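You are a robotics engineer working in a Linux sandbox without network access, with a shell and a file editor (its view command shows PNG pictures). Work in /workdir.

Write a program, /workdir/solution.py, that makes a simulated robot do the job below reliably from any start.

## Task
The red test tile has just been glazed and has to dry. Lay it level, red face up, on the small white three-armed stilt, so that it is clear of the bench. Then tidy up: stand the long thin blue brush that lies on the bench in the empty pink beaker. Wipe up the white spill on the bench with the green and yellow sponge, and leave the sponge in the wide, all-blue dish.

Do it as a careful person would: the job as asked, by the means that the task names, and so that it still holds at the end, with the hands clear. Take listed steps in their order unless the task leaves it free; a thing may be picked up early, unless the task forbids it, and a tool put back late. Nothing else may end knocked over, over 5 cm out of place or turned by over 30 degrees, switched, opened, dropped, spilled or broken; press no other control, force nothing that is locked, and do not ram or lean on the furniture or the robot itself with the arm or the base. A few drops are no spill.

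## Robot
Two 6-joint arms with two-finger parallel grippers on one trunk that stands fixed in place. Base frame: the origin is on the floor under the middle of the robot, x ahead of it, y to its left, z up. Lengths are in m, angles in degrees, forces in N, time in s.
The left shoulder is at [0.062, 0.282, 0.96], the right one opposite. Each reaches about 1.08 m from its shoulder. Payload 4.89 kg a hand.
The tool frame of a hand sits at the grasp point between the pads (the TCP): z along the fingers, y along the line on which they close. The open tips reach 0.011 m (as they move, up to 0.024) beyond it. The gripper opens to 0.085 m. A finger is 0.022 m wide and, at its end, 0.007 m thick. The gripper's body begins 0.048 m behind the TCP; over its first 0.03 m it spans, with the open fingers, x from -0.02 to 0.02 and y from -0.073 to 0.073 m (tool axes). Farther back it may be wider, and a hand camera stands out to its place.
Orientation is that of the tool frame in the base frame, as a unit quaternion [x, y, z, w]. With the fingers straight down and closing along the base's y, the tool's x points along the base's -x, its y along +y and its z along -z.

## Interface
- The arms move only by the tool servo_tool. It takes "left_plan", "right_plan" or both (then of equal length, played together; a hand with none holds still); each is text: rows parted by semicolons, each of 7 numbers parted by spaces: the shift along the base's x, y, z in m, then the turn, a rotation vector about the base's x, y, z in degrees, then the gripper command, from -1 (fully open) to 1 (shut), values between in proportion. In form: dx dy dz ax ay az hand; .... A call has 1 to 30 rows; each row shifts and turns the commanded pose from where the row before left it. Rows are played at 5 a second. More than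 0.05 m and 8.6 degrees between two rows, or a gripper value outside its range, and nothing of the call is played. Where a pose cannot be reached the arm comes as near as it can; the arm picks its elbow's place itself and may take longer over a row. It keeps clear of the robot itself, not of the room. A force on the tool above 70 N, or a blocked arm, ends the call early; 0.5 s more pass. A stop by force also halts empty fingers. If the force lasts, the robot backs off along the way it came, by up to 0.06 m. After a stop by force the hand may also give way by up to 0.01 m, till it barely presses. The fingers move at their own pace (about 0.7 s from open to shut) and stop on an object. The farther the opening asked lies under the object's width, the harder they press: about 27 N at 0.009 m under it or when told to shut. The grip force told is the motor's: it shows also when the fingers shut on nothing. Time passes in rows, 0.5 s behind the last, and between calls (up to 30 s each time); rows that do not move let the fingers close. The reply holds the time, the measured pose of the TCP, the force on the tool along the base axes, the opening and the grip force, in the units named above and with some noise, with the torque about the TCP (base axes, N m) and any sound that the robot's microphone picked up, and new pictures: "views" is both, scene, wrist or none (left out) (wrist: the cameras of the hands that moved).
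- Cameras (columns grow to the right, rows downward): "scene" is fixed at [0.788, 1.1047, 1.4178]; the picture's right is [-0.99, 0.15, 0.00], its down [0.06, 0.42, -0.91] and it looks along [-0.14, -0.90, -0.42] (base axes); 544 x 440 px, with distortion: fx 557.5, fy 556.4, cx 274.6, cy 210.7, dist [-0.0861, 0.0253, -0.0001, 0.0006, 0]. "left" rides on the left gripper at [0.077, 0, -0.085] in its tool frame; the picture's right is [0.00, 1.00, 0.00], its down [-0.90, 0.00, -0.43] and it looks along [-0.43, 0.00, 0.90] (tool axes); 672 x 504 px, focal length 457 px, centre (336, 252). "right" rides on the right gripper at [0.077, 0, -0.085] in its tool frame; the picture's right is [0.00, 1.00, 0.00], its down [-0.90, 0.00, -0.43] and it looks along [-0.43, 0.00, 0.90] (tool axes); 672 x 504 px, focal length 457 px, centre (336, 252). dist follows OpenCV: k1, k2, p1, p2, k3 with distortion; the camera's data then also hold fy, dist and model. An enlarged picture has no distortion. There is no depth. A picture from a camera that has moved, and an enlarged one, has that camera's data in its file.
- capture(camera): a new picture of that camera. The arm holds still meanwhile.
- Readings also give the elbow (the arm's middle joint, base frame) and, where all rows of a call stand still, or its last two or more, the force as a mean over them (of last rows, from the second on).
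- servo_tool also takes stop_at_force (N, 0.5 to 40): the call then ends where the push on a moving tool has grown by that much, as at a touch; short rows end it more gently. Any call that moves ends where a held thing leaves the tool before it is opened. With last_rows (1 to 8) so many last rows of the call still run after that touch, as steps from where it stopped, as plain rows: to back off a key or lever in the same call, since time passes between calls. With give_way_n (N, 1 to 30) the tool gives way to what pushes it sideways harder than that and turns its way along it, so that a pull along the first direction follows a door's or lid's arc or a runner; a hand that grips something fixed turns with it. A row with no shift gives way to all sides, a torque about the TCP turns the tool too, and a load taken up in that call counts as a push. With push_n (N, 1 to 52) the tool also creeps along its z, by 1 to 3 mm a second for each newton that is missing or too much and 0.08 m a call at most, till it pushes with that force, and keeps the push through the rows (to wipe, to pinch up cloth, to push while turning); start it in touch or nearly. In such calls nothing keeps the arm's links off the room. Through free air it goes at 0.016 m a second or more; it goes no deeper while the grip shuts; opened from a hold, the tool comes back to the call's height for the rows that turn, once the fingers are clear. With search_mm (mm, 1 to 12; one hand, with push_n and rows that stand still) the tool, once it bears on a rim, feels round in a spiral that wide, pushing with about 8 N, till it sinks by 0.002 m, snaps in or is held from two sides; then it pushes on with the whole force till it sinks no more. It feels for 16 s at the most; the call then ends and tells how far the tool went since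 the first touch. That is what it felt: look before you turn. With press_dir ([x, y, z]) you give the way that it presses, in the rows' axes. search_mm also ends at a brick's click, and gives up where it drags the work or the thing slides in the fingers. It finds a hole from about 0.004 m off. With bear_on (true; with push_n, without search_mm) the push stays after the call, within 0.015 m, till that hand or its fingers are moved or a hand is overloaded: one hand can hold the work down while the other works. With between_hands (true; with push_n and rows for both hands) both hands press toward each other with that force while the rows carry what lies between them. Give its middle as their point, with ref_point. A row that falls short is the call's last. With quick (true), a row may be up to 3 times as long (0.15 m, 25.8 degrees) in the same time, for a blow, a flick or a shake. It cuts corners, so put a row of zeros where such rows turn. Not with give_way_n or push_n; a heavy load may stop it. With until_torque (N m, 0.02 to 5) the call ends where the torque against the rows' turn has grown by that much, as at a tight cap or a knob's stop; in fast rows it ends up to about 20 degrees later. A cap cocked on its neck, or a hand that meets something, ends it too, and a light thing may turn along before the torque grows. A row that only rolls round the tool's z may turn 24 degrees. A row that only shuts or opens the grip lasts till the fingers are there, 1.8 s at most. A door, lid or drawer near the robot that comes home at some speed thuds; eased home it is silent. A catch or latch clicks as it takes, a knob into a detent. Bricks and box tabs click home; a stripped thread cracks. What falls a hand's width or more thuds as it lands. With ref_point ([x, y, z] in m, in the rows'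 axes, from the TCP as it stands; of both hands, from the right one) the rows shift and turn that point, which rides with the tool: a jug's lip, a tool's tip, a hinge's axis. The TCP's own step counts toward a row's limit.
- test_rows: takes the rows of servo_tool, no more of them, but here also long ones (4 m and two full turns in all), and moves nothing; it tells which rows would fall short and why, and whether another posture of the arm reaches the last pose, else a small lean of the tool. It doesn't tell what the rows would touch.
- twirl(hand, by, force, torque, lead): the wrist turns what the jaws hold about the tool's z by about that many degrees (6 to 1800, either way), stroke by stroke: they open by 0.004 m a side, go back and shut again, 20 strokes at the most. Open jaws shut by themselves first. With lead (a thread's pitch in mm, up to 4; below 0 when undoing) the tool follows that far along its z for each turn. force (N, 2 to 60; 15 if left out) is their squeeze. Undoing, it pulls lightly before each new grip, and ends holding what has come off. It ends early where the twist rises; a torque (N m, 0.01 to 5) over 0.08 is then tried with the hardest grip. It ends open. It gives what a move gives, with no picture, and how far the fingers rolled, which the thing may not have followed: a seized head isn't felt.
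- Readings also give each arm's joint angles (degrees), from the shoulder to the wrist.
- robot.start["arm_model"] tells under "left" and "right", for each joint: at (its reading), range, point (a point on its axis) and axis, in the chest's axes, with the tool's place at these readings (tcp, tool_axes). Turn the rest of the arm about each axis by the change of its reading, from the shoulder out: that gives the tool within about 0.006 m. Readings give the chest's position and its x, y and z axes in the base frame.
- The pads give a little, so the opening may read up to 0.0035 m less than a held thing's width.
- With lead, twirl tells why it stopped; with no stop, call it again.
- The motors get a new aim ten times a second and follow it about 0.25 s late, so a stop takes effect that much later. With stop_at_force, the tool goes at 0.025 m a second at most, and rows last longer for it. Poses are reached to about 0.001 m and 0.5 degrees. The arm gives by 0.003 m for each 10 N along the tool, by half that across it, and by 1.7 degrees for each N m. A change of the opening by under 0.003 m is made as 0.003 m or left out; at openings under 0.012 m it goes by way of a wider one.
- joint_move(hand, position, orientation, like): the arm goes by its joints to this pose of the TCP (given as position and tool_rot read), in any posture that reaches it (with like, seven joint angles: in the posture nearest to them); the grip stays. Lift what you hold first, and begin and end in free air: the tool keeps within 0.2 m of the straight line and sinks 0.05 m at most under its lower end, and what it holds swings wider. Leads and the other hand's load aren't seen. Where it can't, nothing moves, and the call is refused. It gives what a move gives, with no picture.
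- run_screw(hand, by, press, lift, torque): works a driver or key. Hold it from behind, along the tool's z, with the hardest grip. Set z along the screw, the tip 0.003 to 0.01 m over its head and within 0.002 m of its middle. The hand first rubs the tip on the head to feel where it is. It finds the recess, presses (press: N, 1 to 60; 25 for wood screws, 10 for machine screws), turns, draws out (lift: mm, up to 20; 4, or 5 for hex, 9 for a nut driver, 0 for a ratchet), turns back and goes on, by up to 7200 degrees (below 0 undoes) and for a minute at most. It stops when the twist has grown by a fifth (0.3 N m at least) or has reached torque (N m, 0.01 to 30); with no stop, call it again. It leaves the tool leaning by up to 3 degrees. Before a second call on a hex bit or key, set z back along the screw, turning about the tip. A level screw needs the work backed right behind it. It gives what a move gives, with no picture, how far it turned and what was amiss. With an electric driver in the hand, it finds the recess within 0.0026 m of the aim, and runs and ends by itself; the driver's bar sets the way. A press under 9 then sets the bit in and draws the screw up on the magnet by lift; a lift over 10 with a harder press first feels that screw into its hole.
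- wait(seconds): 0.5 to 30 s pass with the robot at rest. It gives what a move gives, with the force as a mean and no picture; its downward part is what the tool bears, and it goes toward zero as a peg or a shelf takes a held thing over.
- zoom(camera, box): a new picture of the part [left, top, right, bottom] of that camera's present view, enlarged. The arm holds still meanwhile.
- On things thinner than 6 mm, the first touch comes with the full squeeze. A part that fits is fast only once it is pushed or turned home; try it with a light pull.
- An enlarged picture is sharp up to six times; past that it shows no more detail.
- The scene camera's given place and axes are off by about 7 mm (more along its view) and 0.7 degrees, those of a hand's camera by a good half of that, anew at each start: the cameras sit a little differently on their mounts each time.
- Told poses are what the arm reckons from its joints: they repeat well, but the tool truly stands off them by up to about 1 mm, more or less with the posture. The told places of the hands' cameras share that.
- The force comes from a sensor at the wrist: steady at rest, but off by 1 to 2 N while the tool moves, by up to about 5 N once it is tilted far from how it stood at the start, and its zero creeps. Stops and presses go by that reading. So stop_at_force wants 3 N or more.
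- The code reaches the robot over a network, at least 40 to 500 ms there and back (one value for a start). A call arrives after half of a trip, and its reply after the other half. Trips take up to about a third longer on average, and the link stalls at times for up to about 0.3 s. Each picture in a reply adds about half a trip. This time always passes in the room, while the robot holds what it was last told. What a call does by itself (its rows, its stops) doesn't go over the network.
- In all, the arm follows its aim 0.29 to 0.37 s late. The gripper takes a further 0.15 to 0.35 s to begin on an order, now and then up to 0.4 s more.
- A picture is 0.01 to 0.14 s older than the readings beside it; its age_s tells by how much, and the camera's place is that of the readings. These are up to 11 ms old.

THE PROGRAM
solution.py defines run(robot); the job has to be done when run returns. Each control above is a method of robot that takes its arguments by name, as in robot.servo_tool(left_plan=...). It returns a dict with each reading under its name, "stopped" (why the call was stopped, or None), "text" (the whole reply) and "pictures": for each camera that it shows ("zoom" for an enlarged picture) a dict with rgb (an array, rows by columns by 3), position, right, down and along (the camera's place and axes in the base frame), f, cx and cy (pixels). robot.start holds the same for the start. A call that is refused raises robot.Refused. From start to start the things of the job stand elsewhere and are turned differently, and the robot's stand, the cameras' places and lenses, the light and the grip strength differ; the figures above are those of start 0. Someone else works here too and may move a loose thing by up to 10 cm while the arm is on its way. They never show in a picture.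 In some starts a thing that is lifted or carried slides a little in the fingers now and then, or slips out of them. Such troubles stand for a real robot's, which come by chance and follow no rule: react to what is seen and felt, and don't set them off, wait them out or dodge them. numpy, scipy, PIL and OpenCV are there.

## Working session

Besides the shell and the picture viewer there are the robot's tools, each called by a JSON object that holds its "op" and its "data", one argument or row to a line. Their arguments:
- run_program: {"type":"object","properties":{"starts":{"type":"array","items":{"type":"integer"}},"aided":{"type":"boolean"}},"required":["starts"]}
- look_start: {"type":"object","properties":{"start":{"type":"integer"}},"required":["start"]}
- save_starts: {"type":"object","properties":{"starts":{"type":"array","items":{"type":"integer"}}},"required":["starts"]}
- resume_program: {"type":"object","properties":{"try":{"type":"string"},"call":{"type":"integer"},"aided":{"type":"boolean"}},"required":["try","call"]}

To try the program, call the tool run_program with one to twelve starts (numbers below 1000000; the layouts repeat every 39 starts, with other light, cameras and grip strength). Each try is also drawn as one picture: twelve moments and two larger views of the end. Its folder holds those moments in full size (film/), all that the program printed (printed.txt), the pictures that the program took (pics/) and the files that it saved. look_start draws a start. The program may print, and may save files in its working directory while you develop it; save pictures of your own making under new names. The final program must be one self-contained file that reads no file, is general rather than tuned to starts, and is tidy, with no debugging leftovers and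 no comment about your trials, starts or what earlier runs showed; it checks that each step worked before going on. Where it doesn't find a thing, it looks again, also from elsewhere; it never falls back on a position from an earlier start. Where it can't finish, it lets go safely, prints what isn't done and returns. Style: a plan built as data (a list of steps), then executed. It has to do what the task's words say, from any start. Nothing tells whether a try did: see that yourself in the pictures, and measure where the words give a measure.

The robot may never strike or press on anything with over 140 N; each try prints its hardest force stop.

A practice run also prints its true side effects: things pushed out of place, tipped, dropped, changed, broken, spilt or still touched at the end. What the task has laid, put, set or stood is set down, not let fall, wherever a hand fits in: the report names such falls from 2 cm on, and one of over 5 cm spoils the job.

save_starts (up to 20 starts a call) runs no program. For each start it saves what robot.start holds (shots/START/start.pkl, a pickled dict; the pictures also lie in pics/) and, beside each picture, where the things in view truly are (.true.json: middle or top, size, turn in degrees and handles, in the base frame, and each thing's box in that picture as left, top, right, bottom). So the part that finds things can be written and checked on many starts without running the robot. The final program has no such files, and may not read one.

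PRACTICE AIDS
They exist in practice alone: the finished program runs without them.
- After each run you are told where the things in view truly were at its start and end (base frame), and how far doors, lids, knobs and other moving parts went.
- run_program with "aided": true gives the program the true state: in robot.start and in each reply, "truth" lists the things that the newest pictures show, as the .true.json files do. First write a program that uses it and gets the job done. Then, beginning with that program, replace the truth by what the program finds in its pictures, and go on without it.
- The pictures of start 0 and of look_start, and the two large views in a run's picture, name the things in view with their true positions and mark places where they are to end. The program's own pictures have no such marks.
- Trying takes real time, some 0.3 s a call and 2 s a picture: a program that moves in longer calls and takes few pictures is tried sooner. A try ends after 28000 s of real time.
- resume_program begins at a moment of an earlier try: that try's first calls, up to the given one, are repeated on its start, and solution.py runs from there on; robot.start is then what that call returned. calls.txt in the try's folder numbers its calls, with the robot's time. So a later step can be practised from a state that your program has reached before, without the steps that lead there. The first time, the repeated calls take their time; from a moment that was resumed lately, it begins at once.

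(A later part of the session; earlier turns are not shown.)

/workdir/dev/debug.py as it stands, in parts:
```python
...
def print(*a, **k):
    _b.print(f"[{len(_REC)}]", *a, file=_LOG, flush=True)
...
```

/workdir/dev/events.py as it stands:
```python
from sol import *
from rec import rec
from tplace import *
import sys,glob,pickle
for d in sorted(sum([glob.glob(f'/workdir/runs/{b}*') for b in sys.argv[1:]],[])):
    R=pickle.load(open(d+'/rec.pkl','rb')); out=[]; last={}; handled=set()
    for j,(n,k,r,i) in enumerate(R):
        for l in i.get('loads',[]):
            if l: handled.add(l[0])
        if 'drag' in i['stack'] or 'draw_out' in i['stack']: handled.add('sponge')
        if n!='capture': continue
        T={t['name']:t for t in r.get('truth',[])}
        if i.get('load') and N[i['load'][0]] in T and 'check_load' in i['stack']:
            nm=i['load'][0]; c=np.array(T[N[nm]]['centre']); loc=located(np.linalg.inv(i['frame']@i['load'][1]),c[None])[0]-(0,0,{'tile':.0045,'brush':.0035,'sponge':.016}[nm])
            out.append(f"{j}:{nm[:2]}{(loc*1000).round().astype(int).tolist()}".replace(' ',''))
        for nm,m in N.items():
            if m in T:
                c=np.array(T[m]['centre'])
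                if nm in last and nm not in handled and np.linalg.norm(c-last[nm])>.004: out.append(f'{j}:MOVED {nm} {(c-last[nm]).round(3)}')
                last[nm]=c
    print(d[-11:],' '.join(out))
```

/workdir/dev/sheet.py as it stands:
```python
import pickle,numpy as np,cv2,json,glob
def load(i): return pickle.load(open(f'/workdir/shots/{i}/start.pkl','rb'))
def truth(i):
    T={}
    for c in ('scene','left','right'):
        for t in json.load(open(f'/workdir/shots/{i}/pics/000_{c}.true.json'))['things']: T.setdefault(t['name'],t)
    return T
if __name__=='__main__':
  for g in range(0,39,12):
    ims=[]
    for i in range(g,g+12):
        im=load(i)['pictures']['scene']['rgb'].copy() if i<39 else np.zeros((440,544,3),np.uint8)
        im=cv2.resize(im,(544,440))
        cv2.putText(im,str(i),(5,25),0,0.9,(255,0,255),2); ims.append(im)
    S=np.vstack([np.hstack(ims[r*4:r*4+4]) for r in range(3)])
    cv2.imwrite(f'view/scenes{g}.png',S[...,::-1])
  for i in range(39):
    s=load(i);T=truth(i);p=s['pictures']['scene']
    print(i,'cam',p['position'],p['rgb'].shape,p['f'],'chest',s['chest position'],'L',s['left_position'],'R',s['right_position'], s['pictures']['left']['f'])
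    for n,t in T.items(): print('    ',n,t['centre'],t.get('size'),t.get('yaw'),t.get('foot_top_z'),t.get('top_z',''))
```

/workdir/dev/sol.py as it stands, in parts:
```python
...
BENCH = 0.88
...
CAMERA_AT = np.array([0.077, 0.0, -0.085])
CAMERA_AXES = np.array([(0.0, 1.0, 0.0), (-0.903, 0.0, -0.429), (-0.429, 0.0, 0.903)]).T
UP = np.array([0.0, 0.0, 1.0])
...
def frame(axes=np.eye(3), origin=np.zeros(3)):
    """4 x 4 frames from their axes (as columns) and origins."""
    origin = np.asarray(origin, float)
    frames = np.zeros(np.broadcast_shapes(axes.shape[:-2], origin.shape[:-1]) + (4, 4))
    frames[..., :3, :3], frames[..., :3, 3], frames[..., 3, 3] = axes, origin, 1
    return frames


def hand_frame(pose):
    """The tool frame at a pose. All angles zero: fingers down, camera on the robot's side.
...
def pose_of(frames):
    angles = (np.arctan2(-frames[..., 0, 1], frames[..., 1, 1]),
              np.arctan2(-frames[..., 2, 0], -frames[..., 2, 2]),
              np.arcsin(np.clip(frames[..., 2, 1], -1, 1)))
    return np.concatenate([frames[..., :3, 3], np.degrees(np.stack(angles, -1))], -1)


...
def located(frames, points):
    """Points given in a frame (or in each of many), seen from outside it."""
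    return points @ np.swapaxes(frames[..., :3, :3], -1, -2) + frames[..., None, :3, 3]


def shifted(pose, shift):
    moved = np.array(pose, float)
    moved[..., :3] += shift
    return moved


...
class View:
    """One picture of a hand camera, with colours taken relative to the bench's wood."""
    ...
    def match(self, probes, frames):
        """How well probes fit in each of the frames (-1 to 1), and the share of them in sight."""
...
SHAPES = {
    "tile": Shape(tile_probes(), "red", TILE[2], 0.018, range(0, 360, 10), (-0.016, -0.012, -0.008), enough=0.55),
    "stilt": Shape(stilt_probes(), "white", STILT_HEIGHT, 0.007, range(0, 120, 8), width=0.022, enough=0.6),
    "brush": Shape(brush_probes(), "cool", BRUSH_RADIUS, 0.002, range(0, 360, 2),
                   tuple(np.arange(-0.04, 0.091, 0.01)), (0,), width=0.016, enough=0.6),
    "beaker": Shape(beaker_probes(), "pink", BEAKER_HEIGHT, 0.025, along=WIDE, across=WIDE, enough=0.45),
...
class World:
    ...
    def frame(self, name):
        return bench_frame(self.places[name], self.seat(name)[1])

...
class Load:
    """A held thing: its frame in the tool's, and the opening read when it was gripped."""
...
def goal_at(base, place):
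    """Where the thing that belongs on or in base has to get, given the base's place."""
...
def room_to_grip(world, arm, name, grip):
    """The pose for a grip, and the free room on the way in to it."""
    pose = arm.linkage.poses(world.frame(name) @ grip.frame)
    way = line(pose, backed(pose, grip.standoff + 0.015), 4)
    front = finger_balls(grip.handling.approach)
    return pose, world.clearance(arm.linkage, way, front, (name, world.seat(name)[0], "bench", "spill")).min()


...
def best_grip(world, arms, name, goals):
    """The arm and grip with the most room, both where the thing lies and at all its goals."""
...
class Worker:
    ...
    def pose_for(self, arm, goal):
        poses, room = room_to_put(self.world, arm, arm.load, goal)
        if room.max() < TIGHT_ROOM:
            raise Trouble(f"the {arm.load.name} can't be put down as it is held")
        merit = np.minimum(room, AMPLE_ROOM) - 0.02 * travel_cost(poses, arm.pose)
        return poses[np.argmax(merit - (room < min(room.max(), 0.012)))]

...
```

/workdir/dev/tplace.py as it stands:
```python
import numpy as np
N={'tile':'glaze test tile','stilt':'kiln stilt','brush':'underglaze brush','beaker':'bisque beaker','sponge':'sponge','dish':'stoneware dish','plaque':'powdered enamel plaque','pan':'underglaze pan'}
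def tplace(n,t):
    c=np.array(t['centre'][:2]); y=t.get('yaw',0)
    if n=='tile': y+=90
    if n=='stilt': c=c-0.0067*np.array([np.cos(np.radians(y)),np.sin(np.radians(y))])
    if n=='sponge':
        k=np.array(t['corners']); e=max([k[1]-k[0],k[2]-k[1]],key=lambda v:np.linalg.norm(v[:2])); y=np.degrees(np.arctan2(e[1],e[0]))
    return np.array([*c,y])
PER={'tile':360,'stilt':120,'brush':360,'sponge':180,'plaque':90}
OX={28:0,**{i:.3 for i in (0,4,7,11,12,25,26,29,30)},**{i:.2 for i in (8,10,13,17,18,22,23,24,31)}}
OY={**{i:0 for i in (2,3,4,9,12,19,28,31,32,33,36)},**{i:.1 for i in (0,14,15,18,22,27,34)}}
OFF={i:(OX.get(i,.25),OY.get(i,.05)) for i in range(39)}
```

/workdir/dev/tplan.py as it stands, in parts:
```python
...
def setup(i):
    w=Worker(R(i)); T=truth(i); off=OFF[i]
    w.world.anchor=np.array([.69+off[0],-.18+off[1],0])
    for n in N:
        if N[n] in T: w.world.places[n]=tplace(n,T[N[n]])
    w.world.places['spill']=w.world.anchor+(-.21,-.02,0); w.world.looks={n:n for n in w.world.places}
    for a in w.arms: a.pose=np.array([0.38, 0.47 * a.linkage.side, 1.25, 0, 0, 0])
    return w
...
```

```bash
cd /workdir/dev; ls ../runs | tail -30; python events.py 018 | grep -i moved | sed 's/[0-9]*:[a-z][a-z]\[[-0-9,]*\] *//g'; cat calls.py rec.py multi.py | head -80; for r in ../runs/018*253* ../runs/018*272*; do echo $r; head -40 $r/log.txt | cut -c1-200; done
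```

```text
014_start152
014_start35
014_start39
014_start74
015_start195
015_start201
015_start202
015_start205
015_start211
015_start213
015_start214
015_start222
015_start223
015_start230
015_start232
015_start233
016_start211
017_start223
018_start234
018_start244
018_start250
018_start253
018_start255
018_start257
018_start259
018_start260
018_start261
018_start262
018_start271
018_start272
18_start234 50:MOVED tile [ 0.052 -0.017  0.   ] 
18_start253 84:MOVED beaker [ 0.012 -0.084  0.   ] 102:MOVED beaker [0.017 0.023 0.   ] 
18_start259 50:MOVED tile [-0.053  0.009  0.   ] 
18_start271 85:MOVED brush [0.021 0.094 0.   ] 
18_start272 47:MOVED beaker [0.065 0.022 0.   ] 82:MOVED beaker [0.006 0.002 0.003] 85:MOVED beaker [-0.006 -0.002 -0.003] 
from sol import *
from rec import rec
import sys
R=rec(sys.argv[1]); lo,hi=int(sys.argv[2]),int(sys.argv[3])
for j,(n,k,r,i) in enumerate(R):
    if not lo<=j<=hi or n in('wait',): continue
    if n=='capture':
        t=[x for x in r.get('truth',[]) if len(sys.argv)>4 and sys.argv[4] in x['name']]
        print(j,'capture',k['camera'],[(x['centre'],x.get('yaw')) for x in t]); continue
    a='left' if 'left_plan' in k else 'right'
    f=frame(Rotation.from_quat(r[a+'_tool_rot']).as_matrix(),r[a+'_position'])
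    p=pose_of(f)
    print(j,a[0],'/'.join(i['stack'][3:-1])[-42:],k[a+'_plan'].count(';')+1,p[:3].round(4),p[3:].round(0),'F',r[a+'_contact_force'],'w',r[a+'_grip_width'],r[a+'_finger_force'],(r['stopped'] or '')[:0] or ('STOP' if r['stopped'] else ''))
import pickle,sys,cv2,numpy as np,glob
from mont import *
def rec(run):
    d=glob.glob(f'/workdir/runs/*{run}')[-1] if not run.startswith('/') else run
    R=pickle.load(open(d+'/rec.pkl','rb'))
    for n,k,r,i in R:
        if 'picture' in r: r['picture']['rgb']=cv2.imdecode(r['picture']['rgb'],1)
    return R
if __name__=='__main__':
    R=rec(sys.argv[1]); lo,hi=(int(sys.argv[2]),int(sys.argv[3])) if len(sys.argv)>3 else (0,9999)
    ims=[lab(r['picture']['rgb'],f"{j} {k['camera'][0]} {'/'.join(s[:7] for s in i['stack'][:-2])}") for j,(n,k,r,i) in enumerate(R) if 'picture' in r and lo<=j<=hi]
    cols=int(sys.argv[4]) if len(sys.argv)>4 else 4
    mont(ims,cols,'/workdir/view/rec.png',min(1,2/cols))
import sys
from rec import *
ims=[]
for spec in sys.argv[2:]:
    run,*r=spec.split(':'); lo,hi=map(int,r) if r else (0,9999)
    R=rec(run)
    ims+=[lab(cv2.resize(r['picture']['rgb'],(672,504)),f"{run[-7:]} {j} {k['camera'][0]} {'/'.join(s[:7] for s in i['stack'][2:-2])}") for j,(n,k,r,i) in enumerate(R) if 'picture' in r and lo<=j<=hi]
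cols=int(sys.argv[1]); mont(ims,cols,'/workdir/view/rec.png',min(1,2/cols))
../runs/018_start253
[48] locate tile 1 [ 0.     -0.0043  0.25  ]
[53] locate tile 1 [4.0e-04 2.0e-04 2.5e-01]
[56] felt tile 0.0013
[61] load tile 0.05 23.4 [0.44] [0.77] 0.62 [-2.5  4.5  1.1]
[66] locate stilt 1 [-0.0012 -0.0051 -1.    ]
[69] load tile 0.05 23.5 [0.45] [0.77] 0.55 [ 1.1 -0.5 -1.7]
[72] lower tile False True 0.0002
[78] locate tile 1 [ 0.0005 -0.0014 -0.4088]
[81] level 0.82 0.0046 0.0012 2.3
[85] locate brush 1 [0.0015 0.0004 0.    ]
[90] locate brush 1 [-0.      0.0003  0.    ]
[93] felt brush 0.0003
[98] load brush 0.0072 23.8 [0.12] [0.29] 0.12 [ 2.2 -0.7  0.4]
[103] locate beaker 1 [ 0.0328 -0.0635  0.    ]
[106] locate beaker 1 [-0.0005 -0.0005  0.    ]
[109] load brush 0.0072 23.5 [0.28] [0.29] 0.28 [ 1.3 -1.2 -5.1]
[112] lower brush False True -0.0038
[119] locate beaker 1 [ 0.0007 -0.0003  0.    ]
[119] blue 168
[123] stain 1422 0 4404 1 1.0
[127] locate dish 1 [0.0062 0.0005 0.    ]
[132] locate sponge 1 [ 0.006   0.0035 -0.25  ]
[136] locate sponge 1 [-0.0051 -0.0008  0.25  ]
[150] locate sponge 1 [1.00e-02 2.30e-03 5.75e+00]
[153] locate sponge 1 [ 0.     -0.0042 -1.    ]
[157] locate sponge 1 [-2.e-04  4.e-03  2.e+00]
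[164] load sponge 0.0416 5.7 [0.13] [0.38] 0.33 [ 2.   3.6 14.1]
[168] load sponge 0.0416 5.9 [0.15] [0.4] 0.33 [ 2.   7.5 -4.1]
[169] wipe 0.0012 9
[184] stain 0 39 4404 2 1.0
[188] locate dish 1 [0.001  0.0008 0.    ]
[191] load sponge 0.0416 5.5 [0.12] [0.4] 0.33 [ 3.6  0.2 11.3]
[194] lower sponge False True -0.0002
[200] locate sponge 1 [ 3.8e-03 -2.0e-04 -1.5e+00]
[200] in dish 0.004626813112723445
[201] calls 201 pics 41 real 1423 cpu 22 clock [341.2]
../runs/018_start272
[48] locate tile 1 [-0.0005  0.0005  0.5   ]
[52] locate tile 1 [ 1.e-04  3.e-04 -1.e+00]
[55] felt tile -0.0004
[60] load tile 0.0499 20.3 [0.57] [0.75] 0.62 [ 0.6 -1.1 -2.1]
[64] locate stilt 1 [0.0009 0.0009 0.25  ]
[67] load tile 0.0499 20.5 [0.58] [0.76] 0.67 [-2.4  2.2 -0.6]
[70] lower tile False True -0.0001
[76] locate tile 1 [ 0.0008 -0.0013  0.75  ]
[79] level 0.87 0.0076 0.0013 1.2
[86] locate brush 2 [ 4.9300e-02  7.2400e-02 -1.8125e+02]
[89] locate beaker 1 [0.0665 0.0228 0.    ]
[92] locate brush 1 [-0.0334 -0.0477  3.25  ]
[92] Trouble: the brush is out of reach.
[97] locate beaker 1 [-0.0008 -0.0022  0.    ]
[100] locate brush 1 [-1.7000e-02 -2.3000e-02  1.7825e+02]
[100] Trouble: the brush is out of reach.
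[105] locate beaker 1 [-0.001  -0.0005  0.    ]
[108] locate brush 1 [-5.0e-04  8.0e-04 -7.5e-01]
[108] Trouble: the brush is out of reach.
[113] locate beaker 1 [-0.0012 -0.0007  0.    ]
[116] locate brush 1 [ 2.0e-04  1.4e-03 -7.5e-01]
[116] Trouble: the brush is out of reach.
[121] locate beaker 1 [-0.002   0.0003  0.    ]
[124] locate brush 1 [ 2.0e-04  7.0e-04 -2.5e-01]
[124] Trouble: the brush is out of reach.
[129] locate beaker 1 [-0.001  -0.0005  0.    ]
[132] locate brush 1 [ 2.e-04  1.e-03 -5.e-01]
[132] Trouble: the brush is out of reach.
[137] locate beaker 1 [-0.0005 -0.0013  0.    ]
[140] locate brush 1 [ 0.      0.0017 -1.    ]
[140] Trouble: the brush is out of reach.
[145] locate beaker 1 [-0.001  -0.0007  0.    ]
[148] locate brush 1 [-3.0e-04  1.0e-03 -7.5e-01]
[148] Trouble: the brush is out of reach.
[152] Not done: stand the brush in the beaker.
[155] stain 1413 0 4404 1 1.0
[159] locate dish 1 [-0.0012 -0.0015  0.    ]
[164] locate sponge 1 [0.001  0.0045 0.5   ]
[168] locate sponge 1 [-3.0e-04 -3.3e-03 -5.0e-01]
[179] locate sponge 1 [ 0.0018 -0.0034 -0.25  ]
```

```bash
cd /workdir/dev; python calls.py 018_start253 78 104 beaker; echo; python calls.py 018_start272 40 48 beaker;  python calls.py 018_start272 76 93 beaker; python multi.py 4 018_start253:80:104 018_start272:44:93
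```

```text
78 r view_of/travel/go/move/glide 12 [0.6029 0.0647 0.9732] [-0. 20.  0.] F [-0.2, 1.6, -0.7] w 0.0852 0.0 
80 capture right [([0.694, 0.349, 0.932], 19.0)]
81 r rom_near/view_of/travel/park/go/move/glide 17 [ 0.3799 -0.4703  1.2504] [-0.  0. -0.] F [-0.7, 0.7, -0.5] w 0.0852 0.0 
82 l iew_from_near/view_of/travel/go/move/glide 17 [0.9001 0.2111 0.9761] [18. 15.  0.] F [-0.5, -0.8, 0.3] w 0.0852 0.0 
84 capture left [([0.706, 0.265, 0.932], 20.0)]
85 l hold/pick/set_opening 3 [0.8998 0.2114 0.9765] [18. 15. -0.] F [-0.3, -0.6, 0.5] w 0.026 0.1 
86 r hold/pick/travel/park/go/move/glide 1 [ 0.3804 -0.4705  1.2503] [-0. -0. -0.] F [-0.3, 1.0, 0.5] w 0.0852 0.0 
87 l hold/pick/travel/go/move/glide 2 [0.8874 0.2066 0.9275] [18.  0. -0.] F [0.4, -0.1, -0.1] w 0.026 0.1 
89 capture left [([0.706, 0.265, 0.932], 20.0)]
90 l hold/pick/move/glide 1 [0.8877 0.2069 0.9274] [18. -0.  0.] F [-0.2, 0.5, -0.5] w 0.026 0.2 
91 l hold/pick/reach_down/touch/glide 5 [0.8865 0.2071 0.9073] [18.  0. -0.] F [-0.1, 0.1, 0.2] w 0.026 0.0 
92 l hold/pick/reach_down/touch/glide 7 [0.8869 0.2075 0.9041] [18.  0. -0.] F [-0.8, 0.1, 0.2] w 0.0264 0.3 STOP
93 l hold/pick/reach_down/move/glide 1 [0.8875 0.2069 0.9052] [18. -0.  0.] F [0.0, -0.1, 0.2] w 0.026 0.1 
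94 l hold/pick/set_opening 3 [0.8871 0.2065 0.9053] [18. -0.  0.] F [-0.6, 0.1, 0.6] w 0.0072 24.0 
95 l hold/pick/move/glide 6 [0.887  0.2065 0.93  ] [18. -0.  0.] F [-0.5, -0.3, -1.0] w 0.0072 24.4 
97 capture left [([0.706, 0.265, 0.932], 20.0)]
98 l iew_from_near/view_of/travel/go/move/glide 8 [0.7367 0.2069 0.9792] [18. -0.  0.] F [0.1, -0.4, -0.3] w 0.0072 24.1 
99 l iew_from_near/view_of/travel/go/move/glide 12 [0.7892 0.3563 1.0343] [ 47. -29.   6.] F [-0.1, -0.8, -1.1] w 0.0072 23.7 
100 l iew_from_near/view_of/travel/go/move/glide 9 [0.7165 0.4364 1.0503] [ 75. -40.   0.] F [0.9, -1.6, -0.6] w 0.0072 23.6 
102 capture left [([0.723, 0.288, 0.932], 67.0)]
103 l iew_from_near/view_of/travel/go/move/glide 4 [0.7489 0.3731 1.0502] [ 75. -41.  -0.] F [0.8, -0.3, -0.8] w 0.0072 23.2 

41 capture left [([0.736, 0.325, 0.932], -24.0)]
42 l travel/go/move/glide 10 [0.8528 0.5654 1.1395] [-30.  20.   0.] F [-0.5, -0.6, -0.3] w 0.0853 0.0 
44 capture left [([0.736, 0.325, 0.932], -24.0)]
45 l iew_from_near/view_of/travel/go/move/glide 15 [0.6043 0.0949 0.9851] [ 52. -15.   0.] F [-0.1, 1.1, 0.0] w 0.0853 0.1 
47 capture left [([0.801, 0.347, 0.932], -36.0)]
48 l hold/pick/set_opening 3 [0.6044 0.0951 0.985 ] [ 52. -15.   0.] F [0.0, 0.8, 0.1] w 0.0704 0.1 
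76 l view_of/travel/go/move/glide 15 [0.7327 0.1796 0.9734] [30. 20. -0.] F [0.2, -1.1, -0.3] w 0.0853 0.1 
78 capture left [([0.801, 0.347, 0.932], -36.0)]
79 l iew_from_near/view_of/travel/go/move/glide 4 [0.8266 0.2426 1.0617] [18. 14. -1.] F [-0.6, -1.0, -0.3] w 0.0853 0.1 
80 l iew_from_near/view_of/travel/go/move/glide 4 [0.8617 0.3374 0.9871] [36.  6.  1.] F [0.5, 0.2, 13.9] w 0.0849 0.1 
82 capture left [([0.807, 0.349, 0.935], -34.0)]
83 l d/pick/locate/view_of/travel/go/move/glide 14 [0.8004 0.4523 1.0577] [-60.  20.  -0.] F [-0.5, -0.2, -0.1] w 0.0853 0.0 
85 capture left [([0.801, 0.347, 0.932], -35.0)]
86 l check/look_at/view_of/travel/go/move/glide 8 [0.7725 0.3017 1.1362] [-30. -10.   0.] F [-0.1, 0.1, 0.0] w 0.0853 0.0 
88 capture left [([0.801, 0.347, 0.932], -35.0)]
89 l check/look_at/view_of/travel/go/move/glide 8 [0.8894 0.4395 1.0344] [-60.  20.  -0.] F [-0.4, 0.4, 0.1] w 0.0853 0.0 
91 capture left [([0.801, 0.347, 0.932], -35.0)]
```

View /workdir/view/rec.png

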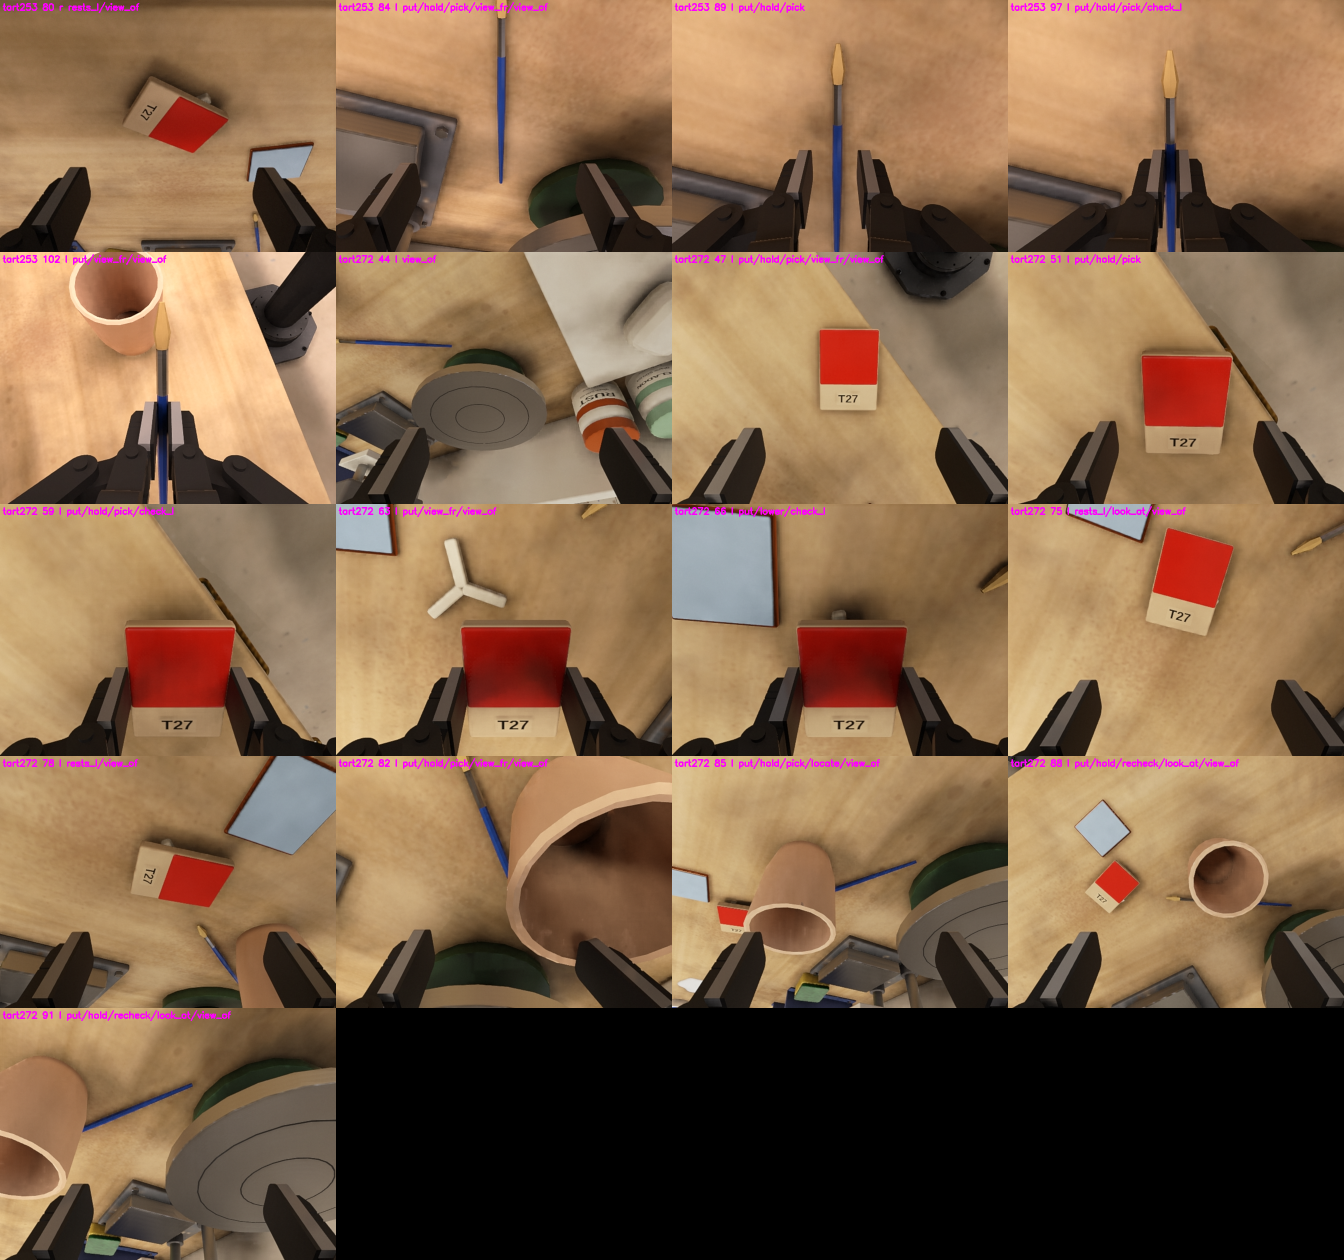

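```bash
cd /workdir/dev; cat > trim.py <<'E'
from tplan import *
for i in range(0,39):
    w=setup(i); W=w.world
    G=[goal_at('beaker',W.places['beaker'])]
    W.places['tile']=W.places['stilt']
    c=best_grip(W,w.arms,'brush',G)
    if not c: print(i,'none'); continue
    a,g=c; a.load=Load('brush',np.linalg.inv(g.frame),.007); a.width=.007; a.pose=room_to_grip(W,a,'brush',g)[0]
    pose=w.pose_for(a,G[0]); out=f'{i} {a.name[0]} grip {pose_of(g.frame)[[0,3,4]].round(2)} pose z{pose[2]-BENCH:.3f} {pose[3:].round()}'
    for up in (0,.03,.06,.125):
        F=hand_frame(shifted(pose,up*UP)); ax=F[:3,:3]@CAMERA_AXES
        p=dict(position=located(F,CAMERA_AT[None])[0],right=ax[:,0],down=ax[:,1],along=ax[:,2],f=457,cx=336,cy=252,rgb=np.full((504,672,3),128,np.uint8))
        v=View(p,F,np.zeros(3),a.front)
        out+=' %.2f'%v.match(SHAPES['beaker'].probes,W.frame('beaker')[None])[1][0]
    print(out)
E
python trim.py
```

```text
0 l grip [  0.03  -0.   -10.  ] pose z0.138 [-15.  60.   0.] 0.87 0.83 0.42 0.00
1 l grip [4.0e-02 1.8e+02 1.0e+01] pose z0.148 [-120.  -60.   -0.] 0.01 0.00 0.00 0.00
2 l grip [4.0e-02 1.8e+02 1.0e+01] pose z0.148 [ 75. -60.  -0.] 0.02 0.00 0.00 0.00
3 l grip [ 0.04 -0.    0.  ] pose z0.145 [120.  70.   0.] 0.85 0.68 0.00 0.00
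4 l grip [4.0e-02 1.8e+02 0.0e+00] pose z0.144 [-129.  -72.    8.] 0.01 0.00 0.00 0.00
5 l grip [  0.04  -0.   -10.  ] pose z0.148 [-75.  60.   0.] 0.90 0.63 0.24 0.00
6 l grip [  0.04  -0.   -10.  ] pose z0.147 [54. 62.  8.] 0.88 0.64 0.22 0.00
7 l grip [4.0e-02 1.8e+02 0.0e+00] pose z0.144 [-129.  -72.    8.] 0.01 0.00 0.00 0.00
8 l grip [4.0e-02 1.8e+02 0.0e+00] pose z0.145 [ 90. -70.  -0.] 0.00 0.00 0.00 0.00
9 l grip [  0.04  -0.   -10.  ] pose z0.147 [39. 62.  8.] 0.91 0.66 0.22 0.00
10 l grip [ 0.04 -0.    0.  ] pose z0.144 [-69.  72.  -8.] 0.86 0.67 0.01 0.00
11 l grip [4.0e-02 1.8e+02 1.0e+01] pose z0.147 [-126.  -62.   -8.] 0.04 0.00 0.00 0.00
12 none
13 r grip [4.0e-02 1.8e+02 0.0e+00] pose z0.145 [-105.  -70.   -0.] 0.00 0.00 0.00 0.00
14 l grip [4.0e-02 1.8e+02 0.0e+00] pose z0.145 [ 90. -70.  -0.] 0.00 0.00 0.00 0.00
15 l grip [ 0.04 -0.    0.  ] pose z0.145 [120.  70.   0.] 0.87 0.65 0.00 0.00
16 l grip [4.0e-02 1.8e+02 0.0e+00] pose z0.145 [ 90. -70.  -0.] 0.00 0.00 0.00 0.00
17 l grip [4.0e-02 1.8e+02 0.0e+00] pose z0.145 [ 90. -70.  -0.] 0.00 0.00 0.00 0.00
18 l grip [4.0e-02 1.8e+02 0.0e+00] pose z0.144 [-54. -72.   8.] 0.00 0.00 0.00 0.00
19 l grip [4.0e-02 1.8e+02 0.0e+00] pose z0.145 [ 75. -70.  -0.] 0.00 0.00 0.00 0.00
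20 l grip [  0.04  -0.   -10.  ] pose z0.148 [-30.  60.   0.] 0.86 0.64 0.22 0.00
21 l grip [ 0.03 -0.   10.  ] pose z0.144 [-90.  80.   0.] 0.83 0.85 0.00 0.00
22 l grip [4.0e-02 1.8e+02 1.0e+01] pose z0.148 [ 90. -60.  -0.] 0.02 0.00 0.00 0.00
23 l grip [4.0e-02 1.8e+02 0.0e+00] pose z0.145 [ 75. -70.  -0.] 0.00 0.00 0.00 0.00
24 l grip [4.0e-02 1.8e+02 0.0e+00] pose z0.145 [ 75. -70.  -0.] 0.00 0.00 0.00 0.00
25 l grip [  0.03  -0.   -10.  ] pose z0.138 [-30.  60.   0.] 0.86 0.82 0.42 0.00
26 l grip [ 0.04 -0.    0.  ] pose z0.145 [45. 70.  0.] 0.85 0.68 0.00 0.00
27 l grip [ 0.05 -0.    0.  ] pose z0.158 [-90.  70.   0.] 0.81 0.41 0.00 0.00
28 l grip [ 0.04 -0.    0.  ] pose z0.144 [129.  72.   8.] 0.88 0.64 0.00 0.00
29 l grip [4.0e-02 1.8e+02 1.0e+01] pose z0.148 [-120.  -60.   -0.] 0.02 0.00 0.00 0.00
30 l grip [4.0e-02 1.8e+02 1.0e+01] pose z0.147 [144. -62.  -8.] 0.03 0.00 0.00 0.00
31 l grip [4.0e-02 1.8e+02 0.0e+00] pose z0.145 [-60. -70.  -0.] 0.00 0.00 0.00 0.00
32 l grip [4.0e-02 1.8e+02 0.0e+00] pose z0.145 [ 90. -70.  -0.] 0.00 0.00 0.00 0.00
33 l grip [4.0e-02 1.8e+02 1.0e+01] pose z0.148 [ 90. -60.  -0.] 0.01 0.00 0.00 0.00
34 l grip [ 0.04 -0.    0.  ] pose z0.144 [-99.  72.  -8.] 0.86 0.67 0.01 0.00
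35 none
36 r grip [ 0.03 -0.    0.  ] pose z0.136 [75. 70.  0.] 0.87 0.88 0.28 0.00
37 r grip [  0.03  -0.   -10.  ] pose z0.137 [-6. 62.  8.] 0.86 0.86 0.42 0.00
38 l grip [ 3.0e-02  1.8e+02 -1.0e+01] pose z0.143 [ 81. -82.   8.] 0.00 0.00 0.00 0.00
```

```bash
cd /workdir/dev; cat > tmove.py <<'E'
from sol import *
from tplace import *
import sys,glob,pickle
# when were things displaced relative to the pictures that the program took?
for d in sorted(sum([glob.glob(f'/workdir/runs/{b}*') for b in sys.argv[1:]],[])):
    try: R=pickle.load(open(d+'/rec.pkl','rb'))
    except Exception: continue
    last={}; handled=set()
    for j,(n,k,r,i) in enumerate(R):
        for l in i.get('loads',[]):
            if l: handled.add(l[0])
        if any(s in i['stack'] for s in('drag','draw_out')): handled.add('sponge')
        if n!='capture': continue
        T={t['name']:t for t in r.get('truth',[])}
        for nm,m in N.items():
            if m in T:
                c=np.array(T[m]['centre'])
                if nm in last and nm not in handled and np.linalg.norm(c-last[nm][0])>.04: print(d[-12:],nm,'between pictures',last[nm][1],j,(c-last[nm][0]).round(3),'/'.join(i['stack'][1:-1]))
                last[nm]=c,j
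E
python tmove.py 01 00 2>&1 | tail -30
```

```text
s/010_start4 tile between pictures 65 68 [-0.022 -0.012 -0.071] lower/check_load/view
s/010_start4 brush between pictures 90 94 [0.043 0.192 0.102] put/check_place/view
s/010_start4 brush between pictures 94 97 [-0.006  0.127  0.1  ] put/lower/check_load/view
s/010_start4 brush between pictures 97 108 [ 0.005  0.003 -0.137] see_stain/view
s/010_start4 sponge between pictures 123 127 [-0.169 -0.163 -0.003] check_load/view
s/010_start4 sponge between pictures 127 141 [-0.354 -0.203  0.314] see_stain/view
s/010_start4 sponge between pictures 141 145 [ 0.506  0.131 -0.248] check_place/view
s/010_start4 sponge between pictures 145 148 [ 0.031  0.037 -0.041] lower/check_load/view
s/010_start9 tile between pictures 61 64 [0.103 0.11  0.063] check_place/view
s/010_start9 tile between pictures 64 67 [-0.053  0.016 -0.064] lower/check_load/view
s/010_start9 brush between pictures 89 93 [0.01  0.316 0.123] put/check_place/view
s/010_start9 brush between pictures 93 96 [-0.06  -0.072  0.076] put/lower/check_load/view
s/010_start9 brush between pictures 96 107 [-0.007 -0.006 -0.135] see_stain/view
s/010_start9 sponge between pictures 121 125 [-0.054 -0.152 -0.003] check_load/view
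s/010_start9 sponge between pictures 125 139 [-0.392 -0.222  0.315] see_stain/view
s/010_start9 sponge between pictures 139 143 [ 0.465  0.056 -0.242] check_place/view
s/010_start9 sponge between pictures 143 147 [ 0.002 -0.001 -0.048] lower/check_load/view
s/014_start0 sponge between pictures 36 40 [-0.002  0.001  0.047] 
014_start113 sponge between pictures 36 40 [0.001 0.    0.049] 
014_start152 sponge between pictures 36 40 [-0.003  0.001  0.052] 
/014_start35 sponge between pictures 36 40 [-0.002 -0.001  0.053] 
/014_start39 sponge between pictures 36 40 [-0.003  0.     0.047] 
/014_start74 sponge between pictures 36 40 [0.001 0.    0.049] 
015_start205 tile between pictures 45 48 [-0.002 -0.1    0.   ] attempt/put/hold/pick/view
015_start213 tile between pictures 47 51 [-0.068  0.06   0.   ] attempt/put/hold/pick/view
018_start234 tile between pictures 46 50 [ 0.052 -0.017  0.   ] attempt/put/hold/pick/view
018_start253 beaker between pictures 80 84 [ 0.012 -0.084  0.   ] attempt/put/hold/pick/view_from_near/view_of/view
018_start259 tile between pictures 46 50 [-0.053  0.009  0.   ] attempt/put/hold/pick/view
018_start271 brush between pictures 81 85 [0.021 0.094 0.   ] attempt/put/hold/pick/view
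018_start272 beaker between pictures 44 47 [0.065 0.022 0.   ] attempt/put/hold/pick/view_from_near/view_of/view
```

```bash
cd /workdir/dev; cat > tmove2.py <<'E'
from sol import *
from tplace import *
import sys,glob,pickle
for run,nm,lo,hi in [('015_start205','tile',45,48),('015_start213','tile',47,51),('018_start234','tile',46,50),('018_start259','tile',46,50),('018_start271','brush',81,85),('018_start253','beaker',80,84),('018_start272','beaker',44,47)]:
    R=pickle.load(open('/workdir/runs/'+run+'/rec.pkl','rb'))
    c=np.array([t for t in R[lo][2]['truth'] if t['name']==N[nm]][0]['centre'])
    print(run,nm,c)
    for j in range(lo-4,hi+1):
        n,k,r,i=R[j]
        if 'left_position' in r: print('  ',j,n,r['clock'],[ (np.array(r[a+'_position'])-c).round(2).tolist() for a in('left','right') if a+'_plan' in k], i['stack'][-4:-2])
        else: print('  ',j,n)
E
python tmove2.py; grep -il "someone\|moved by" ../runs/018_start234/* 2>/dev/null; grep -i "someone\|moved" ../runs/018_start{234,253,272,271}/*.txt | head
```

```text
015_start205 tile [0.588 0.113 0.884]
   41 wait 65.5 [] ['survey', 'view_of']
   42 capture
   43 servo_tool 70.1 [[-0.0, -0.02, 0.1]] ['go', 'move']
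   44 wait 71.2 [] ['view_from_near', 'view_of']
   45 capture
   46 servo_tool 72.6 [[-0.0, 0.0, 0.04]] ['go', 'move']
   47 wait 73.6 [] ['hold', 'pick']
   48 capture
015_start213 tile [0.624 0.006 0.884]
   43 capture
   44 servo_tool 81.5 [[-0.24, 0.46, 0.37]] ['go', 'move']
   45 servo_tool 85.6 [[0.02, 0.02, 0.1]] ['go', 'move']
   46 wait 86.9 [] ['view_from_near', 'view_of']
   47 capture
   48 servo_tool 89.2 [[0.02, 0.02, 0.1]] ['hold', 'pick']
   49 servo_tool 90.5 [[-0.0, 0.0, 0.04]] ['go', 'move']
   50 wait 91.8 [] ['hold', 'pick']
   51 capture
018_start234 tile [0.669 0.079 0.884]
   42 wait 70.3 [] ['survey', 'view_of']
   43 capture
   44 servo_tool 76.2 [[0.03, -0.01, 0.11]] ['go', 'move']
   45 wait 77.2 [] ['view_from_near', 'view_of']
   46 capture
   47 servo_tool 79.2 [[0.03, -0.01, 0.11]] ['hold', 'pick']
   48 servo_tool 80.4 [[-0.0, 0.0, 0.04]] ['go', 'move']
   49 wait 81.4 [] ['hold', 'pick']
   50 capture
018_start259 tile [0.733 0.036 0.884]
   42 wait 68.2 [] ['survey', 'view_of']
   43 capture
   44 servo_tool 73.2 [[-0.01, -0.02, 0.1]] ['go', 'move']
   45 wait 74.3 [] ['view_from_near', 'view_of']
   46 capture
   47 servo_tool 76.2 [[-0.01, -0.02, 0.1]] ['hold', 'pick']
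   48 servo_tool 77.3 [[0.0, 0.0, 0.04]] ['go', 'move']
   49 wait 78.4 [] ['hold', 'pick']
   50 capture
018_start271 brush [0.856 0.001 0.884]
   77 capture
   78 servo_tool 133.0 [[-0.48, 0.47, 0.37]] ['go', 'move']
   79 servo_tool 137.6 [[0.01, -0.03, 0.09]] ['go', 'move']
   80 wait 138.8 [] ['view_from_near', 'view_of']
   81 capture
   82 servo_tool 142.0 [[0.01, -0.03, 0.09]] ['hold', 'pick']
   83 servo_tool 143.3 [[0.01, -0.03, 0.04]] ['go', 'move']
   84 wait 144.6 [] ['hold', 'pick']
   85 capture
018_start253 beaker [0.694 0.349 0.932]
   76 wait 119.8 [] ['look_at', 'view_of']
   77 capture
   78 servo_tool 123.2 [[-0.09, -0.28, 0.04]] ['go', 'move']
   79 wait 124.2 [] ['rests_level', 'view_of']
   80 capture
   81 servo_tool 129.4 [[-0.31, -0.82, 0.32]] ['go', 'move']
   82 servo_tool 133.6 [[0.21, -0.14, 0.04]] ['go', 'move']
   83 wait 134.7 [] ['view_from_near', 'view_of']
   84 capture
018_start272 beaker [0.736 0.325 0.932]
   40 wait 63.5 [] ['survey', 'view_of']
   41 capture
   42 servo_tool 67.3 [[0.12, 0.24, 0.21]] ['go', 'move']
   43 wait 68.4 [] ['survey', 'view_of']
   44 capture
   45 servo_tool 73.7 [[-0.13, -0.23, 0.05]] ['go', 'move']
   46 wait 74.8 [] ['view_from_near', 'view_of']
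   47 capture
```

```bash
cd /workdir/dev; cat layouts.py | cut -c1-200 | tail -20; cat > /workdir/solution.py <<'E'
import pickle, numpy as np
def run(robot):
    p = robot.start["pictures"]["scene"]
    b = np.array([t for t in robot.start["truth"] if "beaker" in t["name"]][0]["centre"])
    ax = np.column_stack([p[k] for k in ("right", "down", "along")])
    l = (b - p["position"]) @ ax
    c = np.array([p["cx"], p["cy"]]) + p["f"] * l[:2] / l[2]
    h = 0.17 * p["f"] / l[2] * np.array([1, 0.8])
    box = [int(v) for v in np.clip([*(c - h), *(c + h)], 0, [544, 440, 544, 440])]
    r = robot.zoom(camera="scene", box=box)
    pickle.dump((b, box, r["pictures"], r.get("clock"), list(r)), open("zoom.pkl", "wb"))
E
```

```text
LAYOUTS = {0: ([0.99, -0.08, 0.0], {'tile': [0.669, 0.079, -32.0], 'stilt': [0.8381, 0.0137, 128.0], 'brush': [0.853, 0.349, -7.0], 'beaker': [0.732, 0.555, -137.0], 'sponge': [0.947, 0.136, 142.2369]
def known(robot):
    T={t['name']:t for t in robot.start['truth']}
    NN={'tile':'glaze test tile','brush':'underglaze brush','beaker':'bisque beaker','sponge':'sponge','dish':'stoneware dish'}
    i=min(LAYOUTS,key=lambda i:sum(apart(LAYOUTS[i][1][n],T[m]['centre']) for n,m in NN.items() if m in T and n in LAYOUTS[i][1]))
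    w=Worker(robot); w.world.anchor=np.array(LAYOUTS[i][0]); w.world.places={k:np.array(v) for k,v in LAYOUTS[i][1].items()}
    w.world.looks={n:n for n in w.world.places}; print('layout',i)
    return i,w
```

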